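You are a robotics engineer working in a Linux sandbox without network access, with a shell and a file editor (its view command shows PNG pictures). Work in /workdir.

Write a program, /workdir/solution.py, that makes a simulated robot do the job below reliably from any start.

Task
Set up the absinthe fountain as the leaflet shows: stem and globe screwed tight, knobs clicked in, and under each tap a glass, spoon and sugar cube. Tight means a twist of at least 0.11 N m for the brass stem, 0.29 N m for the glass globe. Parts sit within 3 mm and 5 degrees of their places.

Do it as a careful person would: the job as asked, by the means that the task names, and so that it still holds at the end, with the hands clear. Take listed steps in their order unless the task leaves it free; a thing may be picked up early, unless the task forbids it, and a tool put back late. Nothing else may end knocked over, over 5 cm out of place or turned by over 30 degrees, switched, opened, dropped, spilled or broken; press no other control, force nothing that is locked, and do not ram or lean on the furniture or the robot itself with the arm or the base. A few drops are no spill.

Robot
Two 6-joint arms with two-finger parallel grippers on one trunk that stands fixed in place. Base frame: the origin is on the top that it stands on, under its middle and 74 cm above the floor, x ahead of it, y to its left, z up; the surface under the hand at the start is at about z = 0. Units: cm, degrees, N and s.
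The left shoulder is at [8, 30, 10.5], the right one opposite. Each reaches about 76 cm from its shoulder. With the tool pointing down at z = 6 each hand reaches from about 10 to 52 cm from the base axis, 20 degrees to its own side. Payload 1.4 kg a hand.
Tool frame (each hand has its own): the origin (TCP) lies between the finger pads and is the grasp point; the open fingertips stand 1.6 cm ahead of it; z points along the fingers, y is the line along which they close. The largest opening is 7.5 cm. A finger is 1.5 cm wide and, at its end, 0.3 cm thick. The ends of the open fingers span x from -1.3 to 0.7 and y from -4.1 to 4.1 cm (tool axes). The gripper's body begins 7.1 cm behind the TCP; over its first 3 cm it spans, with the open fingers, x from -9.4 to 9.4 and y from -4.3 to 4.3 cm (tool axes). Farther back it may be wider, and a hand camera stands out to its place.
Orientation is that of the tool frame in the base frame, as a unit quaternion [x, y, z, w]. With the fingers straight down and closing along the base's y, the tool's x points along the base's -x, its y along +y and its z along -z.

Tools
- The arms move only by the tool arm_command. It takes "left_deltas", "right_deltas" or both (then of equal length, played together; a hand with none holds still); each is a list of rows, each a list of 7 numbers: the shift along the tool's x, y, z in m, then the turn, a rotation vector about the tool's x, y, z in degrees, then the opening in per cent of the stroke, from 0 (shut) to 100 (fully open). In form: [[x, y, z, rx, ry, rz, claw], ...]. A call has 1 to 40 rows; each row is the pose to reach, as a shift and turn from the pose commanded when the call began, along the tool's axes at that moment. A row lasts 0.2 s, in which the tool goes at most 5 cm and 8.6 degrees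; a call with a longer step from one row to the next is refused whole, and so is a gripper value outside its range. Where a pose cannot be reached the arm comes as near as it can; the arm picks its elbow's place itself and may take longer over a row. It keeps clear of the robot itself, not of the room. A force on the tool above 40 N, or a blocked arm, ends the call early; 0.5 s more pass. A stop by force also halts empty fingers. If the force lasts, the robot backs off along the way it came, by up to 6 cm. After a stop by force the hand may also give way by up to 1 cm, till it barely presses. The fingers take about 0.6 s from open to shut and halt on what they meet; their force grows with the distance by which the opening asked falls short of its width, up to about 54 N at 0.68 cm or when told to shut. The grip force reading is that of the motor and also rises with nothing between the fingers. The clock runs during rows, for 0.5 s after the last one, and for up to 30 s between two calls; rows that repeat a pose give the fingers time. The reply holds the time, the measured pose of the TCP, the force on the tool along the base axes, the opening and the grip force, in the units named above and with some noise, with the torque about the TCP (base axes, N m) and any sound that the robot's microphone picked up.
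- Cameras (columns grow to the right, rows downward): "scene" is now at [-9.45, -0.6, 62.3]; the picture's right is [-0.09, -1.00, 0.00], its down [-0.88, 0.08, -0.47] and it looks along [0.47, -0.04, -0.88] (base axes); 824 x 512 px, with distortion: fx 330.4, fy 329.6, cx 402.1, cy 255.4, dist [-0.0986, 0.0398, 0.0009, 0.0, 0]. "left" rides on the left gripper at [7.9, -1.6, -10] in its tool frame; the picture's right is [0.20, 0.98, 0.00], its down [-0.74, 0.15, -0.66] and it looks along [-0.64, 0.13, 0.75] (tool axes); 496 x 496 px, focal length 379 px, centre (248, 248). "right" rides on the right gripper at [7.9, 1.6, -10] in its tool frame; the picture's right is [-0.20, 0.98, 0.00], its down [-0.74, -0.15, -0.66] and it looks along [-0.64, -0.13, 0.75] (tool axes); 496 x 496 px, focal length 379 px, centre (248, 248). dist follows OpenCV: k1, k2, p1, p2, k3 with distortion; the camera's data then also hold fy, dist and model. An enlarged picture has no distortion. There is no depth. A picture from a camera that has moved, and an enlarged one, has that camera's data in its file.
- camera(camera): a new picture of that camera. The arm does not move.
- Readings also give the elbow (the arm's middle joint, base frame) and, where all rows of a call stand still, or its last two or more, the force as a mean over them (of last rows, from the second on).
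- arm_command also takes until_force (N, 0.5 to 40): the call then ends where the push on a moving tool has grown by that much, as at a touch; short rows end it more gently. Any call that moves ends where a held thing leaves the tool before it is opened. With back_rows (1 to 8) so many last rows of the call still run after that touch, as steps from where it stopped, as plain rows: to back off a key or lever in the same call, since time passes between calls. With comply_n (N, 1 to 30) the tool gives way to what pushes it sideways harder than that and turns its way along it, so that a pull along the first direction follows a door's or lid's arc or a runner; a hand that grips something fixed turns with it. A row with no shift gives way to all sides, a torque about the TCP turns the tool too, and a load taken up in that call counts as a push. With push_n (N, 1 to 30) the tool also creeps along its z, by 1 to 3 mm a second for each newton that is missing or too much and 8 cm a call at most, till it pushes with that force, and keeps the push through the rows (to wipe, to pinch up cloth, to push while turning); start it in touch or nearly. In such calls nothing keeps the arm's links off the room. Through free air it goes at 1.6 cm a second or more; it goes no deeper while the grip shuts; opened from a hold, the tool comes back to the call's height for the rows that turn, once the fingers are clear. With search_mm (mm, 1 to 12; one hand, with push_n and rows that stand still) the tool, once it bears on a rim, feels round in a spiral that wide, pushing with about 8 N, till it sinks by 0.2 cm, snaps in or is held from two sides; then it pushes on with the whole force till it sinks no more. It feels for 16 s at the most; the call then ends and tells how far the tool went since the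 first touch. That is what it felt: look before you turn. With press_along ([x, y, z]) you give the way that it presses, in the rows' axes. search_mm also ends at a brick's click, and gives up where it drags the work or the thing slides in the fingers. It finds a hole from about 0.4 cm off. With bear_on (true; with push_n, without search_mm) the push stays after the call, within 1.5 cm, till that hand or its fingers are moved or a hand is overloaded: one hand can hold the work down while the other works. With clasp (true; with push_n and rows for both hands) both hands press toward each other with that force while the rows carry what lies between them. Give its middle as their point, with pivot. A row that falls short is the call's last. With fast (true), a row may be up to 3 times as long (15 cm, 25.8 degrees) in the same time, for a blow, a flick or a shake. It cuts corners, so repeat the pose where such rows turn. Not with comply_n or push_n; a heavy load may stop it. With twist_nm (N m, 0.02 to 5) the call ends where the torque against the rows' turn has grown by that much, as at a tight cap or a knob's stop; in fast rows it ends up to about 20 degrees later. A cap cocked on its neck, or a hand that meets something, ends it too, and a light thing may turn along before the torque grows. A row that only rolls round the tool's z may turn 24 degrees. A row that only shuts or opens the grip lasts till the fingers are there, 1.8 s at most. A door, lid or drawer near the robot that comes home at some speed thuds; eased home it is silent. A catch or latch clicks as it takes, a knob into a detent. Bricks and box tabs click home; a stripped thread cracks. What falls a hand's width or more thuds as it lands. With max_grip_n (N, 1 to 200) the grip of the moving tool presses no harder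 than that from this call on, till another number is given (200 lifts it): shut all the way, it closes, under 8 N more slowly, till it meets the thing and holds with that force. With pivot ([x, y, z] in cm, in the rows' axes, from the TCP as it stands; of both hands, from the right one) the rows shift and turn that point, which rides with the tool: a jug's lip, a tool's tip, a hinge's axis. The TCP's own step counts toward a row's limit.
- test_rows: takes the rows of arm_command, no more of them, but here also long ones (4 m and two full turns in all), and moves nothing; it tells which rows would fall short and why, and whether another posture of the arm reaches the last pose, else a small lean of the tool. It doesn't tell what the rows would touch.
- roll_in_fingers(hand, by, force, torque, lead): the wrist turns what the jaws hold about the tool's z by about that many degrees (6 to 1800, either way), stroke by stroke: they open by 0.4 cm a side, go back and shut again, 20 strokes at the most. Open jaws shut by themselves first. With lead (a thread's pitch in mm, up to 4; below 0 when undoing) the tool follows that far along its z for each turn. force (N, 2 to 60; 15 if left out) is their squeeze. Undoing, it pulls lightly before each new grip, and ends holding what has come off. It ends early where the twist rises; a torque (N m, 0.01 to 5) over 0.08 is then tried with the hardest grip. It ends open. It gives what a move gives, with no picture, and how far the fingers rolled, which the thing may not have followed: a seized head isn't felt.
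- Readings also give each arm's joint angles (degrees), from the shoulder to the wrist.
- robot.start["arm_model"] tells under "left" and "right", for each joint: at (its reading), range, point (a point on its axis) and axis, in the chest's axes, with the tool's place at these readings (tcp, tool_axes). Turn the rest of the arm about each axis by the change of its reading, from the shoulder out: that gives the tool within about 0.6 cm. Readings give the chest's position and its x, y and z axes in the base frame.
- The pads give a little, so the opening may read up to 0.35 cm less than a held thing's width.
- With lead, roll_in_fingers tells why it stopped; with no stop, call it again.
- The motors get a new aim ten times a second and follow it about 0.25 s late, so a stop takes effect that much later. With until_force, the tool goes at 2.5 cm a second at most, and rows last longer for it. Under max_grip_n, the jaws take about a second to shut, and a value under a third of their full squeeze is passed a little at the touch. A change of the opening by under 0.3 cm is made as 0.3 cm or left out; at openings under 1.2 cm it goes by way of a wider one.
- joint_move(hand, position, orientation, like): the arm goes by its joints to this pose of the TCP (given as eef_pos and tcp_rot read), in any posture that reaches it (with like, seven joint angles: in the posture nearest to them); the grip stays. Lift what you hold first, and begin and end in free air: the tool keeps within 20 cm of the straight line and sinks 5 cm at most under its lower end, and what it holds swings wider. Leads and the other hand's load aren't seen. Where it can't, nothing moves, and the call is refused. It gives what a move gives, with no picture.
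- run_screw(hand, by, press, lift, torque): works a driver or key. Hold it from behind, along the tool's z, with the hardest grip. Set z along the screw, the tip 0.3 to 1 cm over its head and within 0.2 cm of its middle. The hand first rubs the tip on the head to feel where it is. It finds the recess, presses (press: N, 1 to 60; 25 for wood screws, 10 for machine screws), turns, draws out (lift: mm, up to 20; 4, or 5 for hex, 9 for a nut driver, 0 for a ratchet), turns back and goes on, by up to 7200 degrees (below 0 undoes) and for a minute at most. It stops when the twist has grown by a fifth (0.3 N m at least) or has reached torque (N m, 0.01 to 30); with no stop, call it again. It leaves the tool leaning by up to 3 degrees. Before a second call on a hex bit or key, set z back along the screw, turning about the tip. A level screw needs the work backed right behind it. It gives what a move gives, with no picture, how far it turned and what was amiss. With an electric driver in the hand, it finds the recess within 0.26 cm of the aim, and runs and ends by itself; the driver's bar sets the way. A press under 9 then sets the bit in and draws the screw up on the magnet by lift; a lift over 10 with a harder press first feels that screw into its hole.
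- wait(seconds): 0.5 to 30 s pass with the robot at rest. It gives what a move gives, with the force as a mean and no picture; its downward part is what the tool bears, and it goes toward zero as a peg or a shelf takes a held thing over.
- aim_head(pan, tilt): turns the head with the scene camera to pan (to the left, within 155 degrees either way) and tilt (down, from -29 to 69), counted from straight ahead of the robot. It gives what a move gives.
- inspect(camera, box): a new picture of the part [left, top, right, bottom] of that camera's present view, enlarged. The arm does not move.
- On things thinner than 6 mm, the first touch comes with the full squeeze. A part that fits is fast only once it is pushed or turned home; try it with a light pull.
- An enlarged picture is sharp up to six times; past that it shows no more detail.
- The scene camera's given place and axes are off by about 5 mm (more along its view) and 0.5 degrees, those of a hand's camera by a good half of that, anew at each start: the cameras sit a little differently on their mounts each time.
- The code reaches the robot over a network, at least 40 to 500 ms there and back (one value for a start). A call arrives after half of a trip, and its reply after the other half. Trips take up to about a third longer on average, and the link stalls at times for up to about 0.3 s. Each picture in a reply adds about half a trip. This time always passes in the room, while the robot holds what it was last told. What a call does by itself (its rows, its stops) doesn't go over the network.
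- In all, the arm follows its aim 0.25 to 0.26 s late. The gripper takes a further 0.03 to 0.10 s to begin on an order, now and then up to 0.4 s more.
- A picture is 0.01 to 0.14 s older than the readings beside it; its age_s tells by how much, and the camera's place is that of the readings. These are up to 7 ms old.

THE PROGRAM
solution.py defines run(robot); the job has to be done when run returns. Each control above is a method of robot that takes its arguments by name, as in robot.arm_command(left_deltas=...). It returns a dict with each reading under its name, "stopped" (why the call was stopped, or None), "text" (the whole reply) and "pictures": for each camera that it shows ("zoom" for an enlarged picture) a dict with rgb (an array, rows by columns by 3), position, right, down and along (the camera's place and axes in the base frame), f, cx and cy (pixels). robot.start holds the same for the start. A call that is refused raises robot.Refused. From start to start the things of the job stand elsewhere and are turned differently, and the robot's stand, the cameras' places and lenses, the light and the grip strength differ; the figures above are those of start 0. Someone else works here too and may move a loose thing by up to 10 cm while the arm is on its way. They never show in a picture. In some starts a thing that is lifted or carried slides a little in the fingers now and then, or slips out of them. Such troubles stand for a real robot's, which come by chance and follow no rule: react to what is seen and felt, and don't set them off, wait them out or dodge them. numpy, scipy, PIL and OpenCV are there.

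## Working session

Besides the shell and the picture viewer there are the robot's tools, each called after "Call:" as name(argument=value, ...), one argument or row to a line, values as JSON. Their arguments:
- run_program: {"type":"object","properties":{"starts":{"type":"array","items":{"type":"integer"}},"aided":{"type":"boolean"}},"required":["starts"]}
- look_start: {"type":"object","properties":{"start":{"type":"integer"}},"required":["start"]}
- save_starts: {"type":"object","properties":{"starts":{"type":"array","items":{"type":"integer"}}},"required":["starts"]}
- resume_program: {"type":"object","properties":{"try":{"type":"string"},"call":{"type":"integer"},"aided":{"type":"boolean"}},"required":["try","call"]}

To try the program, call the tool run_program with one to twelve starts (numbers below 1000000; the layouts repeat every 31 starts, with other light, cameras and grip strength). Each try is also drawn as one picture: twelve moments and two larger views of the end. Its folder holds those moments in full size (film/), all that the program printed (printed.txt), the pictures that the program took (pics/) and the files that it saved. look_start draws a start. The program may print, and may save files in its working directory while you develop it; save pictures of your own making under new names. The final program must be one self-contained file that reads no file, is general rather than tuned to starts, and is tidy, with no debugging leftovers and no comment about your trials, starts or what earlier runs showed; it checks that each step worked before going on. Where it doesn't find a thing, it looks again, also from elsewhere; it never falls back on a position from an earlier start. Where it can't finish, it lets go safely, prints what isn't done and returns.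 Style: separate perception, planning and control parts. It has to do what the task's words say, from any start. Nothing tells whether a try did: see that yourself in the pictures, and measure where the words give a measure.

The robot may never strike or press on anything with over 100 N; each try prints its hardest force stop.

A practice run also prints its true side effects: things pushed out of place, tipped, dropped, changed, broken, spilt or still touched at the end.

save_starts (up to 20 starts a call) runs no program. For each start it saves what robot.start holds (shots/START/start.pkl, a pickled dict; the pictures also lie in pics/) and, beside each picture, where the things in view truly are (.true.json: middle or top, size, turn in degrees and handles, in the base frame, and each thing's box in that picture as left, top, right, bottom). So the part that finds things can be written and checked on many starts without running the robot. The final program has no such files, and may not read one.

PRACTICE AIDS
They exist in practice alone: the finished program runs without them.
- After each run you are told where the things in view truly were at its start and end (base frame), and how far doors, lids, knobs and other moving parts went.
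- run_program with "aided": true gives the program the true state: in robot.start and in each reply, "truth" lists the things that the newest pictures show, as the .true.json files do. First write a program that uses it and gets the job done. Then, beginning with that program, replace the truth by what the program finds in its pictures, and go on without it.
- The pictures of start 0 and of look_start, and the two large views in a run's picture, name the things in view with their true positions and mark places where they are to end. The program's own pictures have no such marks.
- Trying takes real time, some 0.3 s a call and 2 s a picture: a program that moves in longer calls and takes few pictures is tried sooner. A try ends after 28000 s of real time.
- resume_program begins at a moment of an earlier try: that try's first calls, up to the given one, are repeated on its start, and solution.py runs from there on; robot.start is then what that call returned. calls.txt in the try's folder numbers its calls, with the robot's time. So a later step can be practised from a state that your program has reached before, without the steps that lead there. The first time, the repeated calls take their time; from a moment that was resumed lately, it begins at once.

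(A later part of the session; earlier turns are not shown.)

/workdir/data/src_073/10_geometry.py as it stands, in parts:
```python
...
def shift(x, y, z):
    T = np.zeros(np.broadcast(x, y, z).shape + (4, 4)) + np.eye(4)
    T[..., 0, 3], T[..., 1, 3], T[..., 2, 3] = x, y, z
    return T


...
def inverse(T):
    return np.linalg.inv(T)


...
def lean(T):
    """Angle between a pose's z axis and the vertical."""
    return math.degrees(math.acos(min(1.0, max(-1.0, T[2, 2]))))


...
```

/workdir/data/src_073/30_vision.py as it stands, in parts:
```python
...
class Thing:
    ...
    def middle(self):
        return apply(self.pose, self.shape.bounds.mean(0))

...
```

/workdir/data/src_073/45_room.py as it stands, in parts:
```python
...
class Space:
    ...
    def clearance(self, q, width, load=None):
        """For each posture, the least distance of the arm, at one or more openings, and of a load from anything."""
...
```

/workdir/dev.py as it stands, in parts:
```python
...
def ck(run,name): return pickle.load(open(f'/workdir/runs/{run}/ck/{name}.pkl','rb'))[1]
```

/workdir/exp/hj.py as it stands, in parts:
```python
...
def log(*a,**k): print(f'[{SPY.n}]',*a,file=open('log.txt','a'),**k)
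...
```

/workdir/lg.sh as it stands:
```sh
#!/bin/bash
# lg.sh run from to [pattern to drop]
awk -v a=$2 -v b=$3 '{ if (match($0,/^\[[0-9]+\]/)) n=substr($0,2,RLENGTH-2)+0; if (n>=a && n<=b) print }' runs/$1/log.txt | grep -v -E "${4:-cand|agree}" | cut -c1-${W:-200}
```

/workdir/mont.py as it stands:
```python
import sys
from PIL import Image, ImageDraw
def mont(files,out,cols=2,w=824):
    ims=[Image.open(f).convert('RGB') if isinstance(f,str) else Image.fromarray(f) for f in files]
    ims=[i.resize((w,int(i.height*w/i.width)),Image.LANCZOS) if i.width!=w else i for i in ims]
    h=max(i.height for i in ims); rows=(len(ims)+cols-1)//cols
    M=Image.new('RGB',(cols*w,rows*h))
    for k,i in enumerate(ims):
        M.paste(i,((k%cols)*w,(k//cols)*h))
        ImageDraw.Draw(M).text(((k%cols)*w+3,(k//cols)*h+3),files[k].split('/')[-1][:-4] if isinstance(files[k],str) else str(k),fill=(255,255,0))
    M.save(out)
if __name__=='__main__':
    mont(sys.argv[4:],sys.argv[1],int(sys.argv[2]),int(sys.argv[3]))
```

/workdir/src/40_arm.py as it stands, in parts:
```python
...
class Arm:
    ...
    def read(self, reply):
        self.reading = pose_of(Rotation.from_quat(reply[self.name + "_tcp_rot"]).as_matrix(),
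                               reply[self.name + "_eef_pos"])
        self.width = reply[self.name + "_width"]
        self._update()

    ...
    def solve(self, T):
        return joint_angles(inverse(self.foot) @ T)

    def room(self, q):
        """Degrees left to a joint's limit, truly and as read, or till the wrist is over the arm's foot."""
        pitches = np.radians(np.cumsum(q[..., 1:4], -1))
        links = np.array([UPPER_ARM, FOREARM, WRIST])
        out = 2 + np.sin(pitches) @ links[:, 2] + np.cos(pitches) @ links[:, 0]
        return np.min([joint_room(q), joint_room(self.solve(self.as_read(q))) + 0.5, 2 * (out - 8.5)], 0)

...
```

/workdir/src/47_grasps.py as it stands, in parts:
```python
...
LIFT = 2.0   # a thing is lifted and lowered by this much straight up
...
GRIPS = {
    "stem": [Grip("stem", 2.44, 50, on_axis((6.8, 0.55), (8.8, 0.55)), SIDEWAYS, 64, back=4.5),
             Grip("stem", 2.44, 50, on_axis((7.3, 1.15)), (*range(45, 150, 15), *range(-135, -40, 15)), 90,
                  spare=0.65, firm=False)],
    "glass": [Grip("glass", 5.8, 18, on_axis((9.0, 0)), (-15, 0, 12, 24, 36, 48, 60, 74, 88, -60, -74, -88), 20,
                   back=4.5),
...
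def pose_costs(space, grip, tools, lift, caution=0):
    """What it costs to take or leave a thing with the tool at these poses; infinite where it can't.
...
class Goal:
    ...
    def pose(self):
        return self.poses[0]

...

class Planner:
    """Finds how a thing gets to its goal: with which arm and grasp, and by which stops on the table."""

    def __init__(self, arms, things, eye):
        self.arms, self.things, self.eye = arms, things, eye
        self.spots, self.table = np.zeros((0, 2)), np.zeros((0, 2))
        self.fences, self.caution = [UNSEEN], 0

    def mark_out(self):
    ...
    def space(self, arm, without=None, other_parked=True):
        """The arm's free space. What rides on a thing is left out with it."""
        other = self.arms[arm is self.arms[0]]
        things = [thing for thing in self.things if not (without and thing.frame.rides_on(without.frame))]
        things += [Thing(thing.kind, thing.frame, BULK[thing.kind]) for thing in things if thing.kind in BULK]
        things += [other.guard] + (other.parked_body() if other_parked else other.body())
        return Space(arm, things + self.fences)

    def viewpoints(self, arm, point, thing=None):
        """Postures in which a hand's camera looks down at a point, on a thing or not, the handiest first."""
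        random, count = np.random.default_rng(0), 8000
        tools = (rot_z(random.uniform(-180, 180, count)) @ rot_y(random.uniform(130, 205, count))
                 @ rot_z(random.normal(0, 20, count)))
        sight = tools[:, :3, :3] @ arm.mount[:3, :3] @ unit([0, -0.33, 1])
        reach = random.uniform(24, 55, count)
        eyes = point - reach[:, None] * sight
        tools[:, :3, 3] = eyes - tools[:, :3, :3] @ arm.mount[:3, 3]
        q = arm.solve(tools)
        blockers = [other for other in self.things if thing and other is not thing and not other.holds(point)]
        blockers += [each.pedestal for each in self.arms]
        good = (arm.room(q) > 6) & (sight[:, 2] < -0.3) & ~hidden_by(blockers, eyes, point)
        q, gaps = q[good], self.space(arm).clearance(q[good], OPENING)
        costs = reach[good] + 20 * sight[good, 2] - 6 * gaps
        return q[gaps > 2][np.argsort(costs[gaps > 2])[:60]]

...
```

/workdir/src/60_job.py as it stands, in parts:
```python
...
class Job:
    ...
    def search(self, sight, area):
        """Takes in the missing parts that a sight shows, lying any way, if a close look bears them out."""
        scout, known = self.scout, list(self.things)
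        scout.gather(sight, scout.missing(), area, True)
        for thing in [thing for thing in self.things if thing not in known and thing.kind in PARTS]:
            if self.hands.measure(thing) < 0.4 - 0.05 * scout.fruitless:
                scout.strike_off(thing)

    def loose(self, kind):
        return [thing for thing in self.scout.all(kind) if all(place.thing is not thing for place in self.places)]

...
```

View /workdir/runs/074_start290/film.png

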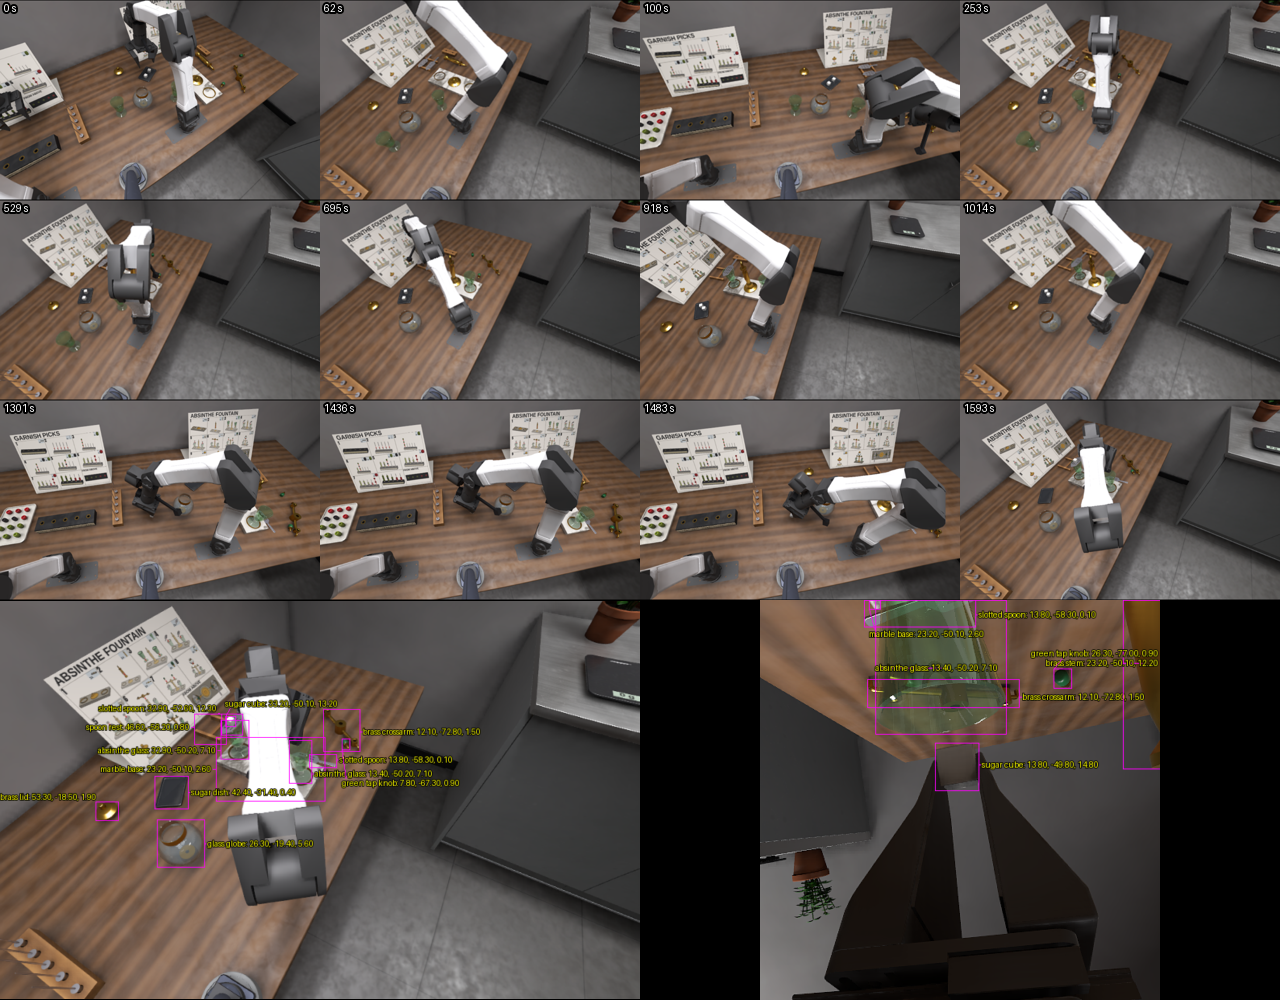

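```bash
cd /workdir && ls runs/074_start290/pics | awk -F_ '$1>=388 && $1<=437' | grep png | tr '\n' ' '; cat > exp/c290.py <<'EOF'
from dev import *
ims=[]
for n in (390,393,400,404,411,418,425,432):
    im=np.array(Image.open(f'runs/074_start290/pics/{n}_right.png').convert('RGB')); ims.append(cv2.resize(im[80:330,120:370],None,fx=1.7,fy=1.7))
mont(ims,'t.png',4,425)
EOF
./py exp/c290.py; sed -n 1,40p src/30_vision.py >/dev/null; grep -n "^class Trace" -A95 src/30_vision.py
```

```text
396_zoom.png 397_right.png 399_zoom.png 400_right.png 406_zoom.png 407_right.png 413_zoom.png 414_right.png 417_zoom.png 418_zoom.png 419_zoom.png 421_zoom.png 422_right.png 431_zoom.png 432_right.png 434_zoom.png 435_right.png 171:class Trace:
172-    """The visible outline of one thing in one view, and the picture's edges near it."""
173-
174-    def __init__(self, view, thing, others, limit=260):
175-        self.view, self.thing = view, thing
176-        T, eye = thing.pose, view.frame.world[:3, 3]
177-        rows = thing.shape.outline(apply(inverse(T), eye))
178-        pixels, depth = view.project(apply(T, rows[:, :3]))
179-        whole = max(len(rows), 1)
180-        rows = rows[view.inside(pixels, 3) & (depth > 2)]
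181-        in_view, probed = len(rows), np.clip(len(rows), 1, 2 * limit)
182-        rows = rows[np.linspace(0, in_view - 1, min(in_view, probed)).astype(int)]
183-        rows = rows[~hidden_by([thing], apply(T, rows[:, :3]), eye, True)]
184-        bare = max(len(rows), 1)
185-        blockers = [t for t in others if t is not thing] + view.blockers
186-        rows = rows[~hidden_by(blockers, apply(T, rows[:, :3]), eye)]
187-        self.visible = in_view / whole * len(rows) / bare
188-        length = in_view * thing.shape.spacing * len(rows) / probed
189-        self.usable = len(rows) >= 12 and length > 4.5   # a shorter scrap would fit any edge
190-        rows = rows[np.linspace(0, len(rows) - 1, min(len(rows), limit)).astype(int)]
191-        self.local, self.rim = rows[:, :3], rows[:, 10] > 0
192-        self.tints = np.where(self.rim, rows[:, 9], 0).astype(int)
193-        rates = view.pixel_rates(self.points())
194-        tangent = unit(np.einsum("nij,nj->ni", rates, rows[:, 3:6] @ T[:3, :3].T))
195-        outward = np.einsum("nij,nj->ni", rates, rows[:, 6:9] @ T[:3, :3].T)
196-        self.normals = tangent[:, ::-1] * [1, -1]
197-        self.normals *= np.where((self.normals * outward).sum(1) < 0, -1, 1)[:, None]
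198-        self.scale = view.f / max(norm(self.points().mean(0) - eye), 1) if len(rows) else 1
199-        self.noise = math.hypot(0.55, 0.018 * self.scale)
200-        self.support = 0.0
201-
202-    def __len__(self):
203-        return len(self.local)
204-
205-    def points(self):
206-        return apply(self.thing.pose, self.local)
207-
208-    def find_edges(self, reach):
209-        """Notes the four best edges along each normal, within so many pixels."""
210-        step = max(1.0, reach / 24)
211-        offsets = np.arange(-math.ceil(reach / step) - 3, math.ceil(reach / step) + 4) * step
212-        self.anchors = self.view.project(self.points())[0]
213-        line = self.anchors[:, None] + offsets[:, None] * self.normals[:, None]
214-        image = self.view.blurred(0.7 if step < 1.5 else 1.5)
215-        side = (self.normals[:, ::-1] * [1, -1])[:, None] * step
216-        colours = sum(self.view.sample(image, line + k * side) for k in (-2.5, -1, 1, 2.5)) / 4
217-        change = (colours[:, :-2] - colours[:, 2:]) / (cv2.blur(colours, (9, 1))[:, 1:-1] + 20)
218-        light = change.mean(2, keepdims=True)
219-        strength = np.sqrt((0.55 * light[..., 0]) ** 2 + ((change - light) ** 2).sum(2))
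220-        tinted = (change * TINT_TABLE[self.tints][:, None]).sum(2)
221-        strength = strength + 0.8 * np.maximum(tinted, 0)
222-        a, b, c = strength[:, :-2], strength[:, 1:-1], strength[:, 2:]
223-        fitting = np.clip(0.45 + 1.6 * tinted[:, 1:-1] / (b + 1e-6), 0.15, 1)
224-        quality = ((b > a) & (b >= c)) * b * b / (b * b + 0.06 ** 2) * fitting
225-        quality *= self.view.inside(line[:, 2:-2], 1) * np.sqrt(b / (b.max(1, keepdims=True) + 1e-6))
226-        where = offsets[2:-2] + step * 0.5 * (a - c) / np.minimum(a - 2 * b + c, -1e-6)
227-        best = np.argsort(-quality, axis=1)[:, :4]
228-        self.offsets = np.take_along_axis(where, best, 1)
229-        self.quality = np.take_along_axis(quality, best, 1)
230-
231-    def misses(self, width):
232-        """Distance from each outline point to its edge, and the trust in that edge."""
233-        moved = ((self.view.project(self.points())[0] - self.anchors) * self.normals).sum(1)
234-        miss = self.offsets - moved[:, None]
235-        likely = self.quality * np.exp(-0.5 * (miss / width) ** 2)
236-        total = likely.sum(1)
237-        return (likely * miss).sum(1) / (total + 1e-9), total / (total + 0.12)
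238-
239-
240-class Fit:
241-    """Moves the free frames of views and things until the outlines lie on the pictures' edges.
242-
243-    The pairs of view and thing are taken in turn, each searched for only as far as the earlier
244-    ones leave it uncertain. A pair whose outline the picture does not bear out is left out.
245-    """
246-
247-    def __init__(self, pairs, others=(), least_support=0.45):
248-        self.others = list({id(t): t for t in list(others) + [t for _, t in pairs]}.values())
249-        frames = [f for view, thing in pairs for f in view.frame.chain() + thing.frame.chain()]
250-        self.frames = list({id(f): f for f in frames}.values())
251-        self.start = [frame.pose for frame in self.frames]
252-        self.prior = np.zeros((6 * len(self.frames),) * 2)
253-        for i, frame in enumerate(self.frames):
254-            self.prior[6 * i:6 * i + 6, 6 * i:6 * i + 6] = np.linalg.inv(frame.covariance)
255-        self.covariance = np.linalg.inv(self.prior)
256-        self.traces = []
257-        self.random = np.random.default_rng(0)
258-        for view, thing in pairs:
259-            self._take_up(view, thing, least_support)
260-        self.traces = [Trace(t.view, t.thing, self.others) for t in self.traces]
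261-        self.traces = [t for t in self.traces if t.usable]
262-        for trace in self.traces:
263-            trace.find_edges(4 * trace.noise + 2)
264-        self._settle(self.traces, (1.6, 1.3, 1.1, 1.1))
265-        self.end = [frame.pose for frame in self.frames]
266-        self.merit = sum(trace.visible * trace.support for trace in self.traces)Traceback (most recent call last):
  File "/workdir/exp/c290.py", line 4, in <module>
    im=np.array(Image.open(f'runs/074_start290/pics/{n}_right.png').convert('RGB')); ims.append(cv2.resize(im[80:330,120:370],None,fx=1.7,fy=1.7))
                ~~~~~~~~~~^^^^^^^^^^^^^^^^^^^^^^^^^^^^^^^^^^^^^^^^^
    fp = builtins.open(filename, "rb")
FileNotFoundError: [Errno 2] No such file or directory: 'runs/074_start290/pics/390_right.png'
```

View /workdir/t.png

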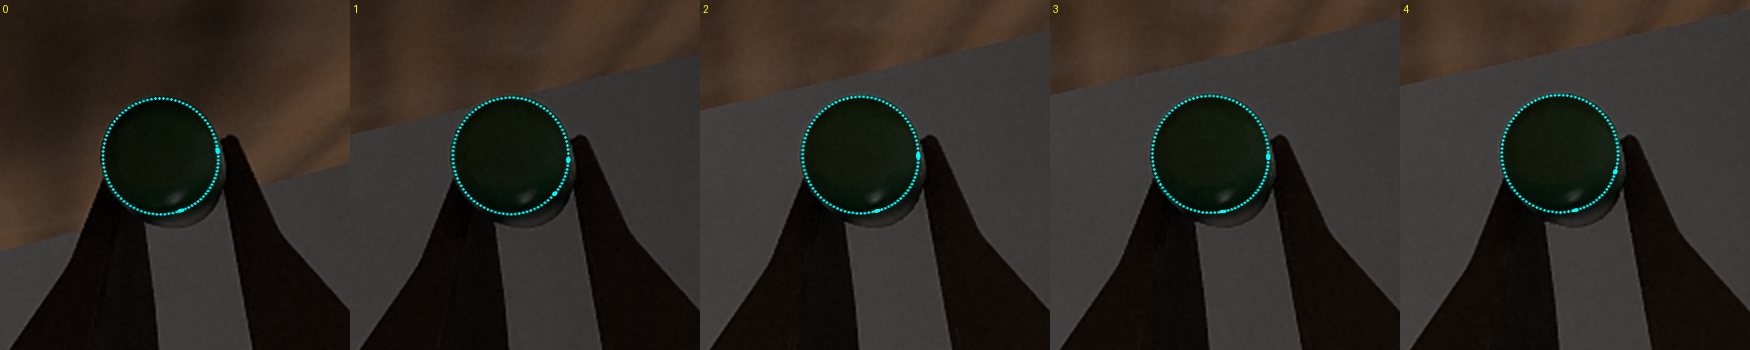

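```bash
cd /workdir && ls runs/074_start290/fits | awk -F. '$1>=388 && $1<=437' | tr '\n' ' '; cat > exp/c290.py <<'EOF'
from dev import *
ims=[]
for n in (390,393,400,404,411,418,425,432):
    im=np.array(Image.open(f'runs/074_start290/fits/{n:04d}.jpg').convert('RGB'))[:,-496:]; ims.append(cv2.resize(im[60:330,110:380],None,fx=1.6,fy=1.6))
mont(ims,'t.png',4,430)
EOF
./py exp/c290.py
```

```text
0390.jpg 0393.jpg 0400.jpg 0404.jpg 0411.jpg 0418.jpg 0425.jpg 0432.jpg 0434.jpg 
```

View /workdir/t.png

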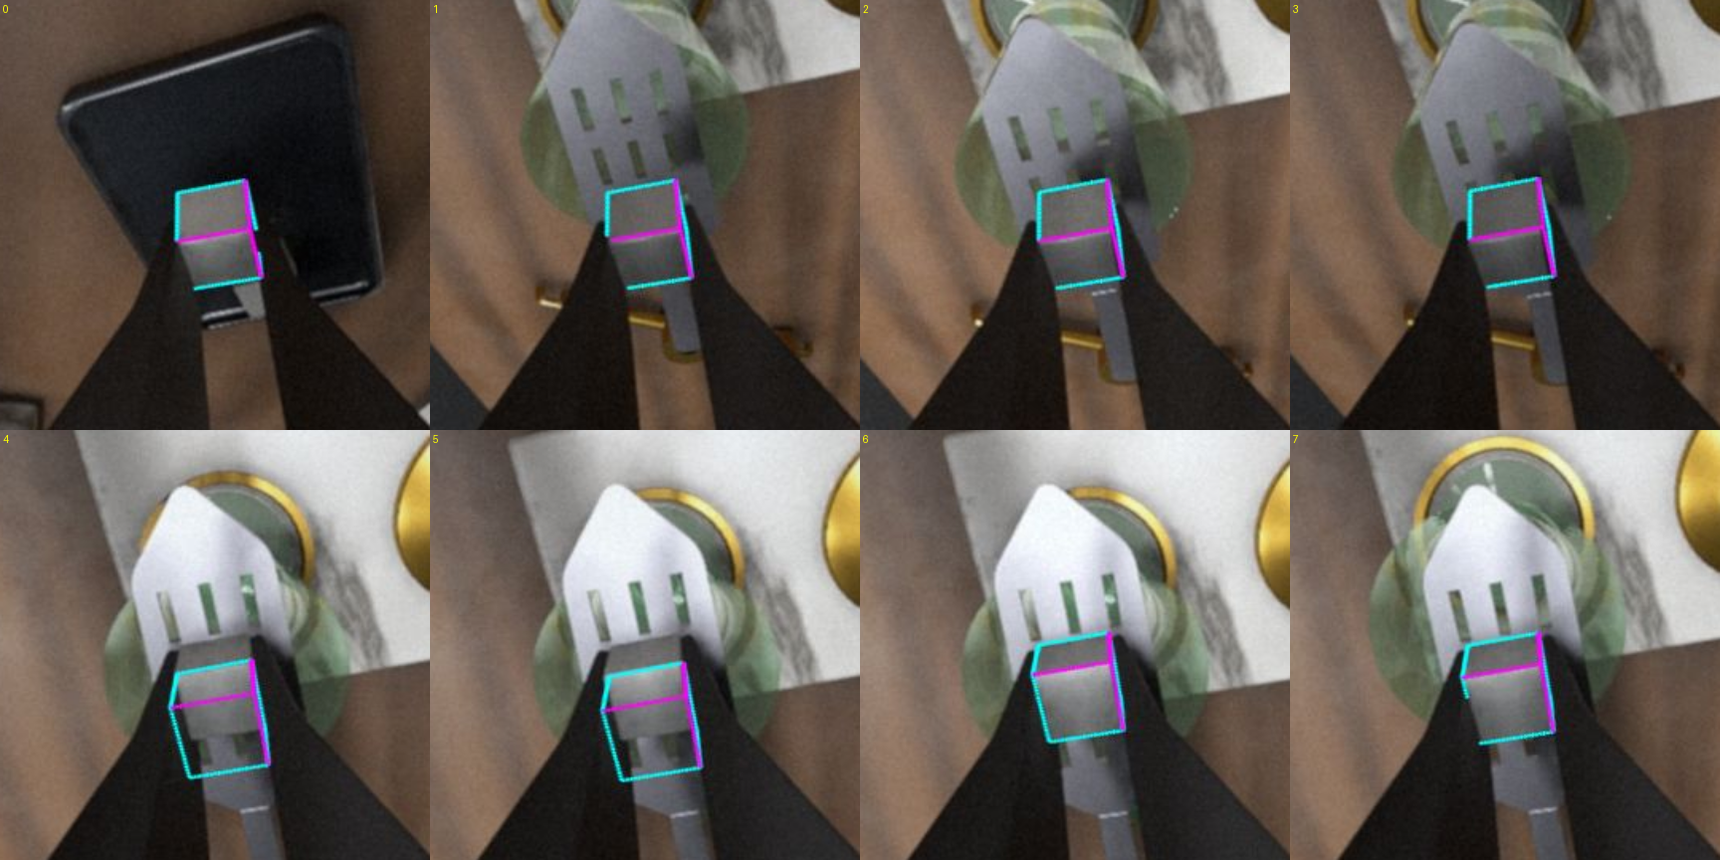

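```bash
cd /workdir && cat > exp/revs.py <<'EOF'
import glob,re
for f in sorted(glob.glob('runs/06[2-9]_*/log.txt')+glob.glob('runs/07*_*/log.txt')):
    L=open(f).read().split('\n')
    for i,l in enumerate(L):
        m=re.search(r'\[(\d+)\]\s+revise (\w+) ([\d.]+) seen ([\d.]+) MOVED ([\d.]+),([\d.]+)(.*)',l)
        if m and (float(m[5])>0.45 or float(m[6])>7):
            prev=[x for x in L[max(0,i-8):i] if 'agree '+m[2] in x][-3:]
            nxt=[re.search(r'revise \w+ ([\d.]+)(?: seen [\d.]+ MOVED ([\d.]+))?',x) for x in L[i+1:i+90] if 'revise '+m[2] in x][:4]
            print(f[5:17],m[1],m[2],'HELD' if ' w ' in m[7] else '    ',m[3],'seen',m[4],'mv',m[5],m[6],'| before',[x.split()[3] for x in prev],'| next',[(n[1]+('>'+n[2] if n[2] and float(n[2])>.3 else '')) for n in nxt])
EOF
python exp/revs.py | tr -d "'" | sort -k4,4 -k3,3 | cut -c1-150
```

```text
062_start101 1792 cube      0.48 seen 0.39 mv 1.69 7.3 | before [0.22, 0.22, 0.48] | next [0.67, 0.44]
066_start105 353 glass      0.48 seen 0.19 mv 0.46 0.1 | before [0.35, 0.48, 0.77] | next [0.70, 0.69, 0.64, 0.69]
071_start148 345 cube      0.51 seen 0.68 mv 0.46 20.6 | before [0.34, 0.34, 0.51] | next [0.00, 0.28, 0.51>0.46, 0.00]
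071_start148 345 cube      0.51 seen 0.68 mv 0.46 20.6 | before [0.34, 0.34, 0.51] | next [0.00, 0.73, 0.69, 0.67]
062_start101 1432 spoon      0.52 seen 0.12 mv 0.10 7.7 | before [0.27, 0.52, 0.27] | next [0.00, 0.44, 0.27, 0.14]
062_start101 1068 spoon      0.57 seen 0.78 mv 0.40 22.5 | before [0.59, 0.24, 0.57] | next [0.60>0.40, 0.16, 0.07, 0.05]
062_start101 1470 spoon      0.57 seen 0.61 mv 0.37 22.2 | before [0.36, 0.36, 0.57] | next [0.58, 0.61>0.91, 0.09, 0.25]
066_start134 854 knob      0.58 seen 0.32 mv 0.48 0.0 | before [0.72, 0.46, 0.58] | next [0.82]
062_start101 1470 spoon      0.58 seen 0.61 mv 0.22 22.1 | before [0.36, 0.36, 0.58] | next [0.61>0.91, 0.09, 0.25, 0.05]
074_start290 458 cube      0.59 seen 0.42 mv 0.37 18.8 | before [0.06, 0.23, 0.59] | next [0.00, 0.00, 0.00, 0.00]
062_start101 958 knob      0.59 seen 0.28 mv 0.13 8.4 | before [0.30, 0.46, 0.59] | next [0.00, 0.42, 0.34, 0.00]
062_start101 1068 spoon      0.59 seen 0.59 mv 0.35 22.5 | before [0.29, 0.29, 0.59] | next [0.57>0.40, 0.60>0.40, 0.16, 0.07]
071_start145 387 cube      0.60 seen 0.58 mv 0.30 11.3 | before [0.06, 0.37, 0.60] | next [0.15, 0.18, 0.29, 0.22]
070_start136 775 lid      0.60 seen 0.48 mv 0.39 16.0 | before [0.42, 0.60] | next [0.24, 0.83, 0.67, 0.73]
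062_start101 1068 spoon      0.60 seen 0.87 mv 0.40 22.5 | before [0.57, 0.27, 0.60] | next [0.16, 0.07, 0.05, 0.05]
062_start101 1169 spoon      0.60 seen 1.00 mv 2.33 23.8 | before [0.13, 0.13, 0.60] | next [0.00, 0.12, 0.13, 0.16]
062_start101 1366 spoon      0.60 seen 1.00 mv 0.41 17.7 | before [0.13, 0.13, 0.60] | next [0.00, 0.00]
062_start101 1470 spoon      0.60 seen 0.86 mv 0.39 22.1 | before [0.00, 0.25, 0.60] | next [0.57>0.37, 0.58, 0.61>0.91, 0.09]
062_start101 1365 spoon      0.61 seen 0.91 mv 2.11 17.5 | before [0.12, 0.12, 0.61] | next [0.60>0.41, 0.00, 0.00]
062_start101 1470 spoon      0.61 seen 0.84 mv 0.91 22.1 | before [0.58, 0.25, 0.61] | next [0.09, 0.25, 0.05, 0.10]
062_start101 1565 spoon      0.61 seen 1.00 mv 1.04 21.8 | before [0.14, 0.14, 0.61] | next [0.16]
062_start101 1565 spoon      0.61 seen 1.00 mv 1.04 21.8 | before [0.14, 0.14, 0.61] | next [0.28, 0.32, 0.61>1.04, 0.16]
062_start101 1068 spoon      0.62 seen 0.85 mv 0.40 22.5 | before [0.24, 0.62] | next [0.59>0.35, 0.57>0.40, 0.60>0.40, 0.16]
066_start135 54 knob      0.65 seen 0.28 mv 0.58 15.7 | before [0.28, 0.72, 0.65] | next [0.00, 0.00, 0.00]
074_start172 774 glass      0.66 seen 0.84 mv 0.47 0.2 | before [0.64, 0.29, 0.66] | next [0.67]
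074_start172 774 cube      0.70 seen 1.00 mv 0.59 2.9 | before [0.61, 0.39, 0.70] | next [0.69, 0.61]
062_start101 1431 spoon      0.73 seen 0.12 mv 0.52 3.5 | before [0.75, 0.60, 0.73] | next [0.31, 0.52, 0.00, 0.44]
074_start172 774 spoon      0.73 seen 0.85 mv 0.64 1.3 | before [0.80, 0.33, 0.73] | next [0.64]
062_start101 863 crossarm      0.74 seen 0.93 mv 0.01 8.9 | before [0.36, 0.74] | next [0.71]
062_start101 863 knob      0.75 seen 0.84 mv 0.85 5.4 | before [0.27, 0.75] | next [0.80]
062_start101 1357 spoon      0.77 seen 0.86 mv 0.99 15.0 | before [0.18, 0.77] | next [0.05, 0.61>2.11, 0.60>0.41]
074_start228 153 crossarm      0.80 seen 0.99 mv 0.56 0.9 | before [0.26, 0.62, 0.80] | next []
074_start259 123 knob      0.81 seen 1.00 mv 1.01 5.2 | before [0.00, 0.66, 0.81] | next []
062_start101 1543 spoon      0.81 seen 0.73 mv 0.98 25.8 | before [0.00, 0.44, 0.81] | next [0.00, 0.08, 0.00, 0.00]
070_start133 144 stem      0.84 seen 1.00 mv 0.16 16.3 | before [0.52, 0.78, 0.84] | next [0.83, 0.70, 0.71]
074_start166 95 crossarm      0.85 seen 0.46 mv 1.02 1.4 | before [0.31, 0.67, 0.85] | next [0.25, 0.18]
074_start197 87 crossarm      0.86 seen 0.47 mv 0.90 1.2 | before [0.40, 0.72, 0.86] | next [0.18]
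074_start175 523 crossarm HELD 0.69 seen 0.86 mv 0.95 1.9 | before [0.74, 0.46, 0.69] | next [0.71, 0.71, 0.71]
074_start290 404 cube HELD 0.49 seen 0.97 mv 1.76 20.7 | before [0.35, 0.35, 0.49] | next [0.48, 0.46, 0.46, 0.30]
074_start290 418 cube HELD 0.58 seen 1.00 mv 1.09 1.3 | before [0.30, 0.45, 0.58] | next [0.57, 0.55, 0.57]
067_start112 195 glass HELD 0.72 seen 0.81 mv 2.61 2.1 | before [0.23, 0.23, 0.72] | next [0.76, 0.77, 0.76, 0.76]
067_start112 245 glass HELD 0.76 seen 0.87 mv 1.13 3.7 | before [0.77, 0.50, 0.76] | next [0.74, 0.73, 0.74, 0.74]
070_start124 322 glass HELD 0.81 seen 0.44 mv 0.65 3.0 | before [0.71, 0.53, 0.81] | next [0.83, 0.18, 0.77>4.53, 0.77]
070_start124 327 glass HELD 0.77 seen 1.56 mv 4.53 25.0 | before [0.17, 0.17, 0.77] | next [0.77, 0.77, 0.74, 0.72]
071_start149 209 glass HELD 0.68 seen 1.35 mv 4.99 27.9 | before [0.27, 0.27, 0.68] | next [0.29, 0.71>3.70, 0.75, 0.81]
071_start149 216 glass HELD 0.71 seen 0.95 mv 3.70 23.2 | before [0.15, 0.32, 0.71] | next [0.75, 0.81, 0.80, 0.76]
074_start259 245 glass HELD 0.75 seen 0.67 mv 2.57 8.9 | before [0.26, 0.26, 0.75] | next [0.75, 0.75, 0.74, 0.70]
070_start136 629 globe HELD 0.55 seen 1.18 mv 1.31 3.7 | before [0.19, 0.36, 0.55] | next [0.54, 0.54]
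071_start149 744 globe HELD 0.63 seen 1.27 mv 0.88 1.4 | before [0.25, 0.36, 0.63] | next [0.65, 0.65]
072_start155 600 globe HELD 0.57 seen 1.10 mv 0.72 3.5 | before [0.22, 0.42, 0.57] | next [0.57, 0.57, 0.57]
074_start174 747 globe HELD 0.64 seen 1.33 mv 0.60 1.3 | before [0.47, 0.48, 0.64] | next [0.65, 0.66, 0.66]
071_start142 78 knob HELD 0.59 seen 0.86 mv 1.33 31.3 | before [0.20, 0.20, 0.59] | next [0.63, 0.63, 0.79>0.56, 0.82]
071_start142 83 knob HELD 0.79 seen 1.82 mv 0.56 10.8 | before [0.64, 0.63, 0.79] | next [0.82]
074_start166 659 knob HELD 0.75 seen 1.00 mv 1.50 15.8 | before [0.36, 0.36, 0.75] | next [0.81, 0.83, 0.81, 0.72]
074_start228 608 knob HELD 0.71 seen 1.00 mv 0.80 14.1 | before [0.55, 0.50, 0.71] | next [0.80, 0.82, 0.82, 0.82]
064_start101 918 lid HELD 0.64 seen 0.97 mv 0.58 8.4 | before [0.62, 0.50, 0.64] | next [0.62, 0.66]
074_start175 307 spoon HELD 0.52 seen 0.43 mv 0.46 4.9 | before [0.27, 0.52, 0.52] | next [0.52, 0.47, 0.47, 0.48]
074_start166 135 stem HELD 0.78 seen 0.84 mv 0.57 2.2 | before [0.66, 0.67, 0.78] | next [0.79, 0.80, 0.80, 0.85]
```

```bash
cd /workdir && W=170 ./lg.sh 074_start228 591 626 | head -70; W=170 ./lg.sh 074_start166 642 706 'cand|revise (glass|spoon|cube|stem|cross)' | head -70
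```

```text
[591]    fit 2.5s base 0.80/0.00 mv 0.02,0.3; stem 0.00/0.00 mv 0.01,0.3; glass 0.59/0.00 mv 0.06,0.3; glass 0.60/0.83 mv 0.12,0.4; spoon 0.73/0.00 mv 0.12,0.3; spoon 0.6
[591]     revise stem 0.00 seen 0.00 MOVED 0.00,0.0 
[591]     revise glass 0.62 seen 0.55 MOVED 0.00,0.0 
[591]     revise glass 0.72 seen 0.50 MOVED 0.02,0.1 
[591]     revise spoon 0.74 seen 0.58 MOVED 0.03,0.1 
[591]     revise spoon 0.67 seen 0.84 MOVED 0.02,0.1 
[591]     revise cube 0.62 seen 0.91 MOVED 0.01,0.1 
[591]     revise cube 0.69 seen 0.95 MOVED 0.01,0.0 
[591]     revise crossarm 0.76 seen 0.39 MOVED 0.00,0.0 
[591]     revise knob 0.70 seen 0.67 MOVED 0.09,0.2 
[591]
        REVIEW
        stem [ 0.01 -0.    0.08]0.2
        glass [ 0.08  0.01 -0.01]0.2
        glass [ 0.07 -0.06  0.  ]0.1
        spoon [ 0.09 -0.14  0.04]0.8
        spoon [ 0.07 -0.09  0.04]0.7
        cube [ 0.   -0.14  0.  ]0.5
        cube [0.14 0.01 0.01]0.7
        crossarm [ 0.02 -0.01  0.13]1.0
        knob [ 0.03 -0.14  0.05]0.1
[591] == PLACE knob cpu 270
[593] park left
[593] take knob[ 24.5 -90.8   0.9] right tilt 58 at [-1.1  0.7  3.5]
[593] reach knob[ 24.5 -90.8   0.9] right tilt 58 at [-1.1  0.7  3.5] 
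[596]    fit 0.3s knob 0.00/0.51 mv 0.69,4.1; tool [ 0.21  0.03  0.16 -0.02  0.24  0.04]
[596]    fit 0.2s knob 0.52/0.00 mv 0.69,4.1; tool [ 0.21  0.03  0.16 -0.02  0.25  0.04]
[603]    width 1.68
[604]       OFF [-0.15  0.64 -2.03] dq [-0.   1.4  0.8  0.6 -0.2  0. ] knob
[608]    fit 0.1s knob 0.47 mv 0.66,6.9;
[608]     revise knob 0.71 seen 1.00 MOVED 0.80,14.1  w 1.68
[608]    fit 0.1s knob 0.00/0.79 mv 0.32,5.5; tool [ 0.  0. -0. -0.  0.  0.]
[608]     revise knob 0.80 seen 1.00   w 1.68
[608]   ^ Setback at fill>insert>bring
[608] SETBACK no way was found to bring the knob to its place
[608] rise right 3.00
[611]    fit 0.2s knob 0.81 mv 0.19,0.3;
[611]    fit 0.1s knob 0.00/0.81 mv 0.18,0.3; tool [ 0.  0.  0. -0.  0. -0.]
[611]     revise knob 0.82 seen 1.00   w 1.68
[611] == PLACE knob cpu 308
[611]   ^ Setback at fill>insert>bring
[611] SETBACK no way was found to bring the knob to its place
[611] rise right 3.00
[614]    fit 0.1s knob 0.81 mv 0.07,0.3;
[614]    fit 0.1s knob 0.00/0.81 mv 0.07,0.3; tool [ 0. -0.  0.  0. -0.  0.]
[614]     revise knob 0.82 seen 1.00   w 1.68
[615] NOTE ['the right upper arm leant on something, up to 8 N']
[615] == PLACE knob cpu 370
[615]   ^ Setback at fill>insert>bring
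[615] SETBACK no way was found to bring the knob to its place
[615] rise right 3.00
[618]    fit 0.2s knob 0.81 mv 0.09,0.2;
[618]    fit 0.1s knob 0.00/0.81 mv 0.09,0.2; tool [ 0.  0.  0.  0. -0.  0.]
[618]     revise knob 0.82 seen 1.00   w 1.66
[618] == PLACE knob cpu 421
[618]   ^ Setback at fill>insert>bring
[618] SETBACK no way was found to bring the knob to its place
[618] rise right 3.00
[621]    fit 0.1s knob 0.81 mv 0.09,0.1;
[621]    fit 0.1s knob 0.00/0.81 mv 0.09,0.1; tool [ 0. -0.  0.  0.  0. -0.]
[621]     revise knob 0.82 seen 1.00   w 1.66
[622] NOTE ['the right upper arm leant on something, up to 9 N']
[622] == PLACE knob cpu 484
[622]   ^ Setback at fill>insert>bring
[622] SETBACK no way was found to bring the knob to its place
[622] rise right 3.00
[625]    fit 0.1s knob 0.82 mv 0.04,0.3;
[625]    fit 0.1s knob 0.00/0.82 mv 0.03,0.3; tool [-0.  0.  0. -0. -0.  0.]
[625]     revise knob 0.83 seen 1.00   w 1.66
[625] == PLACE knob cpu 531
[642]    fit 2.4s base 0.82/0.00 mv 0.01,0.1; stem 0.00/0.00 mv 0.01,0.1; glass 0.61/0.83 mv 0.07,0.2; glass 0.58/0.00 mv 0.04,0.1; spoon 0.65/0.73 mv 0.03,0.2; spoon 0.7
[642]       agree knob 0.00 seen 0.00
[642]       agree knob 0.72 seen 0.84
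[642]       agree base 0.80 seen 0.32
[642]       agree stem 0.39 seen 0.08
[642]       agree stem 0.39 seen 0.08
[642]       agree stem 0.39 seen 0.08
[642]       agree glass 0.70 seen 0.40
[642]       agree glass 0.75 seen 0.40
[642]       agree glass 0.59 seen 0.59
[642]       agree glass 0.61 seen 0.60
[642]       agree spoon 0.69 seen 0.74
[642]       agree spoon 0.73 seen 0.73
[642]       agree spoon 0.66 seen 0.63
[642]       agree spoon 0.72 seen 0.66
[642]       agree cube 0.66 seen 0.87
[642]       agree cube 0.67 seen 0.87
[642]       agree cube 0.61 seen 0.75
[642]       agree cube 0.61 seen 0.76
[642]       agree crossarm 0.79 seen 0.38
[642]       agree crossarm 0.82 seen 0.38
[642]       agree knob 0.72 seen 0.84
[642]       agree knob 0.78 seen 0.68
[642]     revise knob 0.78 seen 0.68 MOVED 0.06,0.1 
[642]
        REVIEW
        stem [-0.02  0.01  0.08]0.0
        glass [-0.16  0.05 -0.  ]0.2
        glass [-0.09  0.   -0.01]0.3
        spoon [-0.08  0.07  0.04]0.3
        spoon [-0.05  0.09  0.03]0.4
        cube [-0.16  0.02  0.  ]1.4
        cube [0.   0.08 0.  ]0.7
        crossarm [0.   0.01 0.11]0.5
        knob [ 0.01 -0.04  0.05]0.1
[642] == PLACE knob cpu 323
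[644] park left
[644] take knob[ 23.3 -91.5   0.9] right tilt 58 at [-1.1  0.7  3.5]
[644] reach knob[ 23.3 -91.5   0.9] right tilt 58 at [-1.1  0.7  3.5] 
[647]    fit 0.2s knob 0.00/0.51 mv 0.67,5.1; tool [0.18 0.01 0.12 0.02 0.15 0.02]
[647]       agree knob 0.00 seen 0.00
[647]       agree knob 0.55 seen 1.00
[647]    fit 0.2s knob 0.51/0.00 mv 0.67,5.1; tool [0.18 0.01 0.12 0.02 0.15 0.02]
[654]    width 1.63
[655]       OFF [ 0.06  0.44 -1.62] dq [ 0.1  0.5  2.  -1.   0.1  0.2] knob
[659]    fit 0.1s knob 0.00 mv 0.00,0.0;
[659]       agree knob 0.36 seen 0.76
[659]       agree knob 0.36 seen 0.76
[659]       agree knob 0.75 seen 1.00
[659]     revise knob 0.75 seen 1.00 MOVED 1.50,15.8  w 1.63
[659]    fit 0.1s knob 0.00/0.79 mv 0.06,0.5; tool [ 0.  0.  0. -0. -0. -0.]
[659]       agree knob 0.00 seen 0.00
[659]       agree knob 0.81 seen 1.00
[659]       agree knob 0.81 seen 1.00
[659]       agree knob 0.82 seen 1.00
[659]     revise knob 0.81 seen 1.00   w 1.63
[659]   ^ Setback at fill>insert>bring
[659] SETBACK no way was found to bring the knob to its place
[659] rise right 3.00
[662]    fit 0.1s knob 0.82 mv 0.03,0.1;
[662]    fit 0.1s knob 0.00/0.82 mv 0.03,0.1; tool [-0.  0.  0. -0.  0.  0.]
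[662]       agree knob 0.00 seen 0.00
[662]       agree knob 0.83 seen 1.00
[662]       agree knob 0.83 seen 1.00
[662]       agree knob 0.78 seen 1.00
[662]     revise knob 0.83 seen 1.00   w 1.63
[662] == PLACE knob cpu 360
[662]   ^ Setback at fill>insert>bring
[662] SETBACK no way was found to bring the knob to its place
[662] rise right 3.00
```

```bash
cd /workdir && for r in 166 197 228 259 290; do echo $r $(ls runs/074_start$r/ck | head -4); grep "take knob" runs/074_start$r/log.txt; done; cat > exp/k228.py <<'EOF'
from dev import *
run,name=sys.argv[1:3]
J=ck(run,name); P=J.planner; arm=J.rig.arms[1]
k=min(J.loose('knob'),key=lambda t:t.middle[1]); print('knob',k.middle,'axis',k.pose[:3,2],[ (t.kind,t.middle.round(0).tolist()) for t in J.things if t.middle[1]<-55])
sp=P.space(arm,k)
for gi,grip in enumerate(GRIPS['knob']):
  for c in (1,0,-1):
    costs=pose_costs(sp,grip,k.pose@grip.poses,LIFT,c)
    print(gi,c,[(round(180-lean(g[0])),np.sign(inverse(g[0])[0,2]),round(x,1)) for g,x in zip(grip.poses,costs.min(1)) if np.isfinite(x)])
grip=GRIPS['knob'][0]
for row in grip.poses:
    T=k.pose@row; q=arm.solve(T); room=np.minimum(arm.room(q),81-abs(q[:,4])); gaps=sp.clearance(q,grip.opening); ok=room>0.5
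    if ok.any():
        j=np.where(ok,gaps,-99).argmax(); q2=arm.solve(shift(0,0,2)@T[j]); q3=arm.solve(T[j]@shift(0,0,-3))
        print(round(180-lean(row[0])),row[0][:3,3].round(1),'room',room[j].round(1),arm.room(q2).round(1),arm.room(q3).round(1),'gap',gaps[j].round(2),q[j].round())
EOF
./py exp/k228.py 074_start228 $(ls runs/074_start228/ck | sed -n 2p | cut -d. -f1)
```

```text
166 0004.pkl 0225.pkl 0268.pkl 0303.pkl
[548] take knob[ 13.2 -61.5   0.9] right tilt 78 at [-1.3  0.   3. ]
[580] take knob[ 14.3 -71.9   0.9] right tilt 86 at [-1.3 -0.2  2.8]
[644] take knob[ 23.3 -91.5   0.9] right tilt 58 at [-1.1  0.7  3.5]
197 0004.pkl 0241.pkl 0278.pkl 0321.pkl
[117] take knob[ 24.2 -91.3   0.9] right tilt 58 at [-1.2  0.5  3.5]
[495] take knob[ 14.2 -61.8   0.9] right tilt 78 at [-1.2  0.2  3. ]
[557] take knob[ 46.  -45.    0.9] right tilt 62 at [-0.9  0.   3.2]
228 0004.pkl 0263.pkl 0306.pkl 0342.pkl
[534] take knob[ 13.6 -60.7   0.9] right tilt 78 at [-1.3  0.   3. ]
[593] take knob[ 24.5 -90.8   0.9] right tilt 58 at [-1.1  0.7  3.5]
259 0004.pkl 0230.pkl 0262.pkl 0297.pkl
[578] take knob[ 13.6 -61.    0.9] right tilt 78 at [-1.2  0.2  3. ]
[626] take knob[ 23.9 -90.6   1.2] right tilt 58 at [-1.1  0.7  3.5]
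[659] take knob[ 14.  -69.    0.9] right tilt 62 at [-0.9  0.   3.2]
290 0004.pkl 0110x.pkl 0113.pkl 0123.pkl
[101] take knob[ 23.8 -91.1   0.9] right tilt 58 at [-1.2  0.5  3.5]
knob [ 24.51 -90.78   0.87] axis [ 0.27  0.96 -0.01] [('spoon', [50.0, -57.0, 2.0]), ('spoon', [44.0, -57.0, 2.0]), ('rest', [47.0, -56.0, 1.0]), ('block', [40.0, -72.0, 1.0]), ('knob', [14.0, -61.0, 1.0]), ('knob', [25.0, -91.0, 1.0]), ('crossarm', [12.0, -72.0, 2.0])]
0 1 []
0 0 []
0 -1 []
1 1 []
1 0 []
1 -1 [(58, np.float64(1.0), np.float64(2.4))]
2 1 []
2 0 []
2 -1 []
54 [-0.8  0.   3.3] room 7.5 7.5 7.1 gap -4.01 [ -75.   52.  105.  -50.  -20. -109.]
62 [-0.9  0.   3.2] room 5.2 5.3 4.5 gap -3.45 [ -78.   51.  102.  -43.  -31. -111.]
70 [-1.   0.   3.1] room 1.9 1.9 0.5 gap -2.92 [ -80.   51.   98.  -35.  -41. -114.]
78 [-1.   0.   2.9] room 9.7 9.7 8.2 gap -3.77 [ -84.   58.   94.  -45.  -55. -107.]
86 [-1.   0.   2.8] room 4.0 4.1 1.1 gap -3.53 [ -86.   60.   87.  -33.  -64. -112.]
72 [1. 0. 3.] room 19.0 16.2 27.6 gap -0.99 [-84.  62.  53.  23. -34.  43.]
84 [1.  0.  2.8] room 3.8 2.3 13.0 gap -1.68 [-88.  75.  40.  16. -59.  50.]
54 [-1.   0.   3.5] room 7.5 7.5 7.1 gap -3.95 [ -75.   51.  105.  -50.  -21. -109.]
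62 [-1.1  0.   3.3] room 5.2 5.2 4.4 gap -3.38 [ -78.   51.  103.  -43.  -31. -111.]
70 [-1.2  0.   3.1] room 1.8 1.8 0.4 gap -2.84 [ -81.   51.   99.  -35.  -41. -115.]
78 [-1.3  0.   3. ] room 9.6 9.6 8.0 gap -3.73 [ -84.   57.   95.  -45.  -55. -107.]
86 [-1.3  0.   2.8] room 3.8 3.9 0.9 gap -3.49 [ -86.   59.   87.  -33.  -64. -113.]
72 [1.2 0.  3.1] room 19.8 17.0 28.2 gap -0.85 [-84.  62.  53.  23. -34.  43.]
84 [1.3 0.  2.8] room 4.7 3.3 13.5 gap -1.6 [-88.  75.  41.  16. -59.  50.]
```

```bash
cd /workdir && cat > exp/v290.py <<'EOF'
from dev import *
import inspect
J=ck('074_start290','0375'); P=J.planner
src=open('src/47_grasps.py').read()
for lo in (130,110,90):
    ns=dict(globals()); s=src[src.index('class Planner'):].replace('uniform(130, 205',f'uniform({lo}, 205'); exec(s,ns)
    for p in J.places:
        if p.thing: print(lo,p.kind,p.thing.middle.round(),[len(ns['Planner'].viewpoints(P,a,p.thing.middle,p.thing)) for a in J.rig.arms])
EOF
./py exp/v290.py; sed -n 1,58p src/45_room.py
```

```text
130 stem [ 23. -50.  12.] [8, 21]
130 glass [ 13. -50.   7.] [13, 13]
130 glass [ 33. -50.   7.] [18, 60]
130 spoon [ 13. -53.  12.] [1, 0]
130 spoon [ 33. -53.  12.] [3, 60]
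110 stem [ 23. -50.  12.] [13, 25]
110 glass [ 13. -50.   7.] [13, 12]
110 glass [ 33. -50.   7.] [18, 60]
110 spoon [ 13. -53.  12.] [5, 1]
110 spoon [ 33. -53.  12.] [3, 60]
90 stem [ 23. -50.  12.] [4, 15]
90 glass [ 13. -50.   7.] [11, 4]
90 glass [ 33. -50.   7.] [14, 60]
90 spoon [ 13. -53.  12.] [5, 1]
90 spoon [ 33. -53.  12.] [4, 60]


# ------------------------------------------------------------------------------------------------
# Planning: clearance and paths
# ------------------------------------------------------------------------------------------------

TRAVEL_GAP = 1.5     # kept from everything on the way
FAR = 4.0            # clearances are not told apart beyond this
EFFORT = np.array([0.5, 0.5, 0.4, 0.25, 0.2, 0.12])   # cm that a degree of each joint may move the hand
POLE = Thing("pole", Frame(), Shape().solid(rod((0, 0, 0), (0, 0, 3), 6))
             .solid(np.vstack([rod((0, 0, 0), (0, 0, 30), 3.5), rod((-9, 0, 55), (-9, 0, 70), 9)])))


def fence(x, y):
    return Thing("fence", Frame(), Shape().solid(box_corners(x, y, (-10, 200))))


def flank(y):
    """Room for whatever may stand on the table between these limits: low things in front, a leaflet behind."""
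    profile = (14, -10), (14, 10.5), (23, 14), (66, 28), (200, 28), (200, -10)
    return Thing("fence", Frame(), Shape().solid([(x, side, z) for x, z in profile for side in y]))


REACH = np.array([(-3, -105), (71, 105)])        # two corners of the area in which the arms work
UNSEEN = flank((-200, 200))                      # where things may stand that are not found yet
TALL = ("glass", "globe")                        # parts that an arm could knock over
STANDING = Thing("fence", Frame(), Shape().solid(box_corners((14, 200), (-200, 200), (-10, 11.5))))   # room for them


def link_balls():
    rows = []
    for link, a, b, radius in LINKS:
        count = int(norm(np.subtract(b, a)) / radius) + 2
        rows.append((link, np.linspace(a, b, count), np.full(count, radius)))
    return rows


LINK_BALLS = link_balls()


def distances(things, points, radii, floor=0):
    """The least distance from each row of balls to the things and the table."""
    least = np.minimum((points[..., 2] - radii).min(-1) - floor, FAR)
    low, high = (points - radii[:, None]).min(1) - FAR, (points + radii[:, None]).max(1) + FAR
    for thing in things:
        corners = thing.corners()
        rows = np.flatnonzero(((low < corners.max(0)) & (high > corners.min(0))).all(1))
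        if len(rows):
            local = apply(inverse(thing.pose), points[rows])
            outside = np.maximum(np.maximum(thing.shape.bounds[0] - local, local - thing.shape.bounds[1]), 0)
            boxed = norm(outside) - radii
            row, ball = np.nonzero(boxed < least[rows, None].clip(0.01))
            found = thing.shape.distance(local[row, ball]) - radii[ball]
            np.minimum.at(least, rows[row], np.where(outside[row, ball].any(1),
                                                     np.maximum(found, boxed[row, ball]), found))
    return least
```

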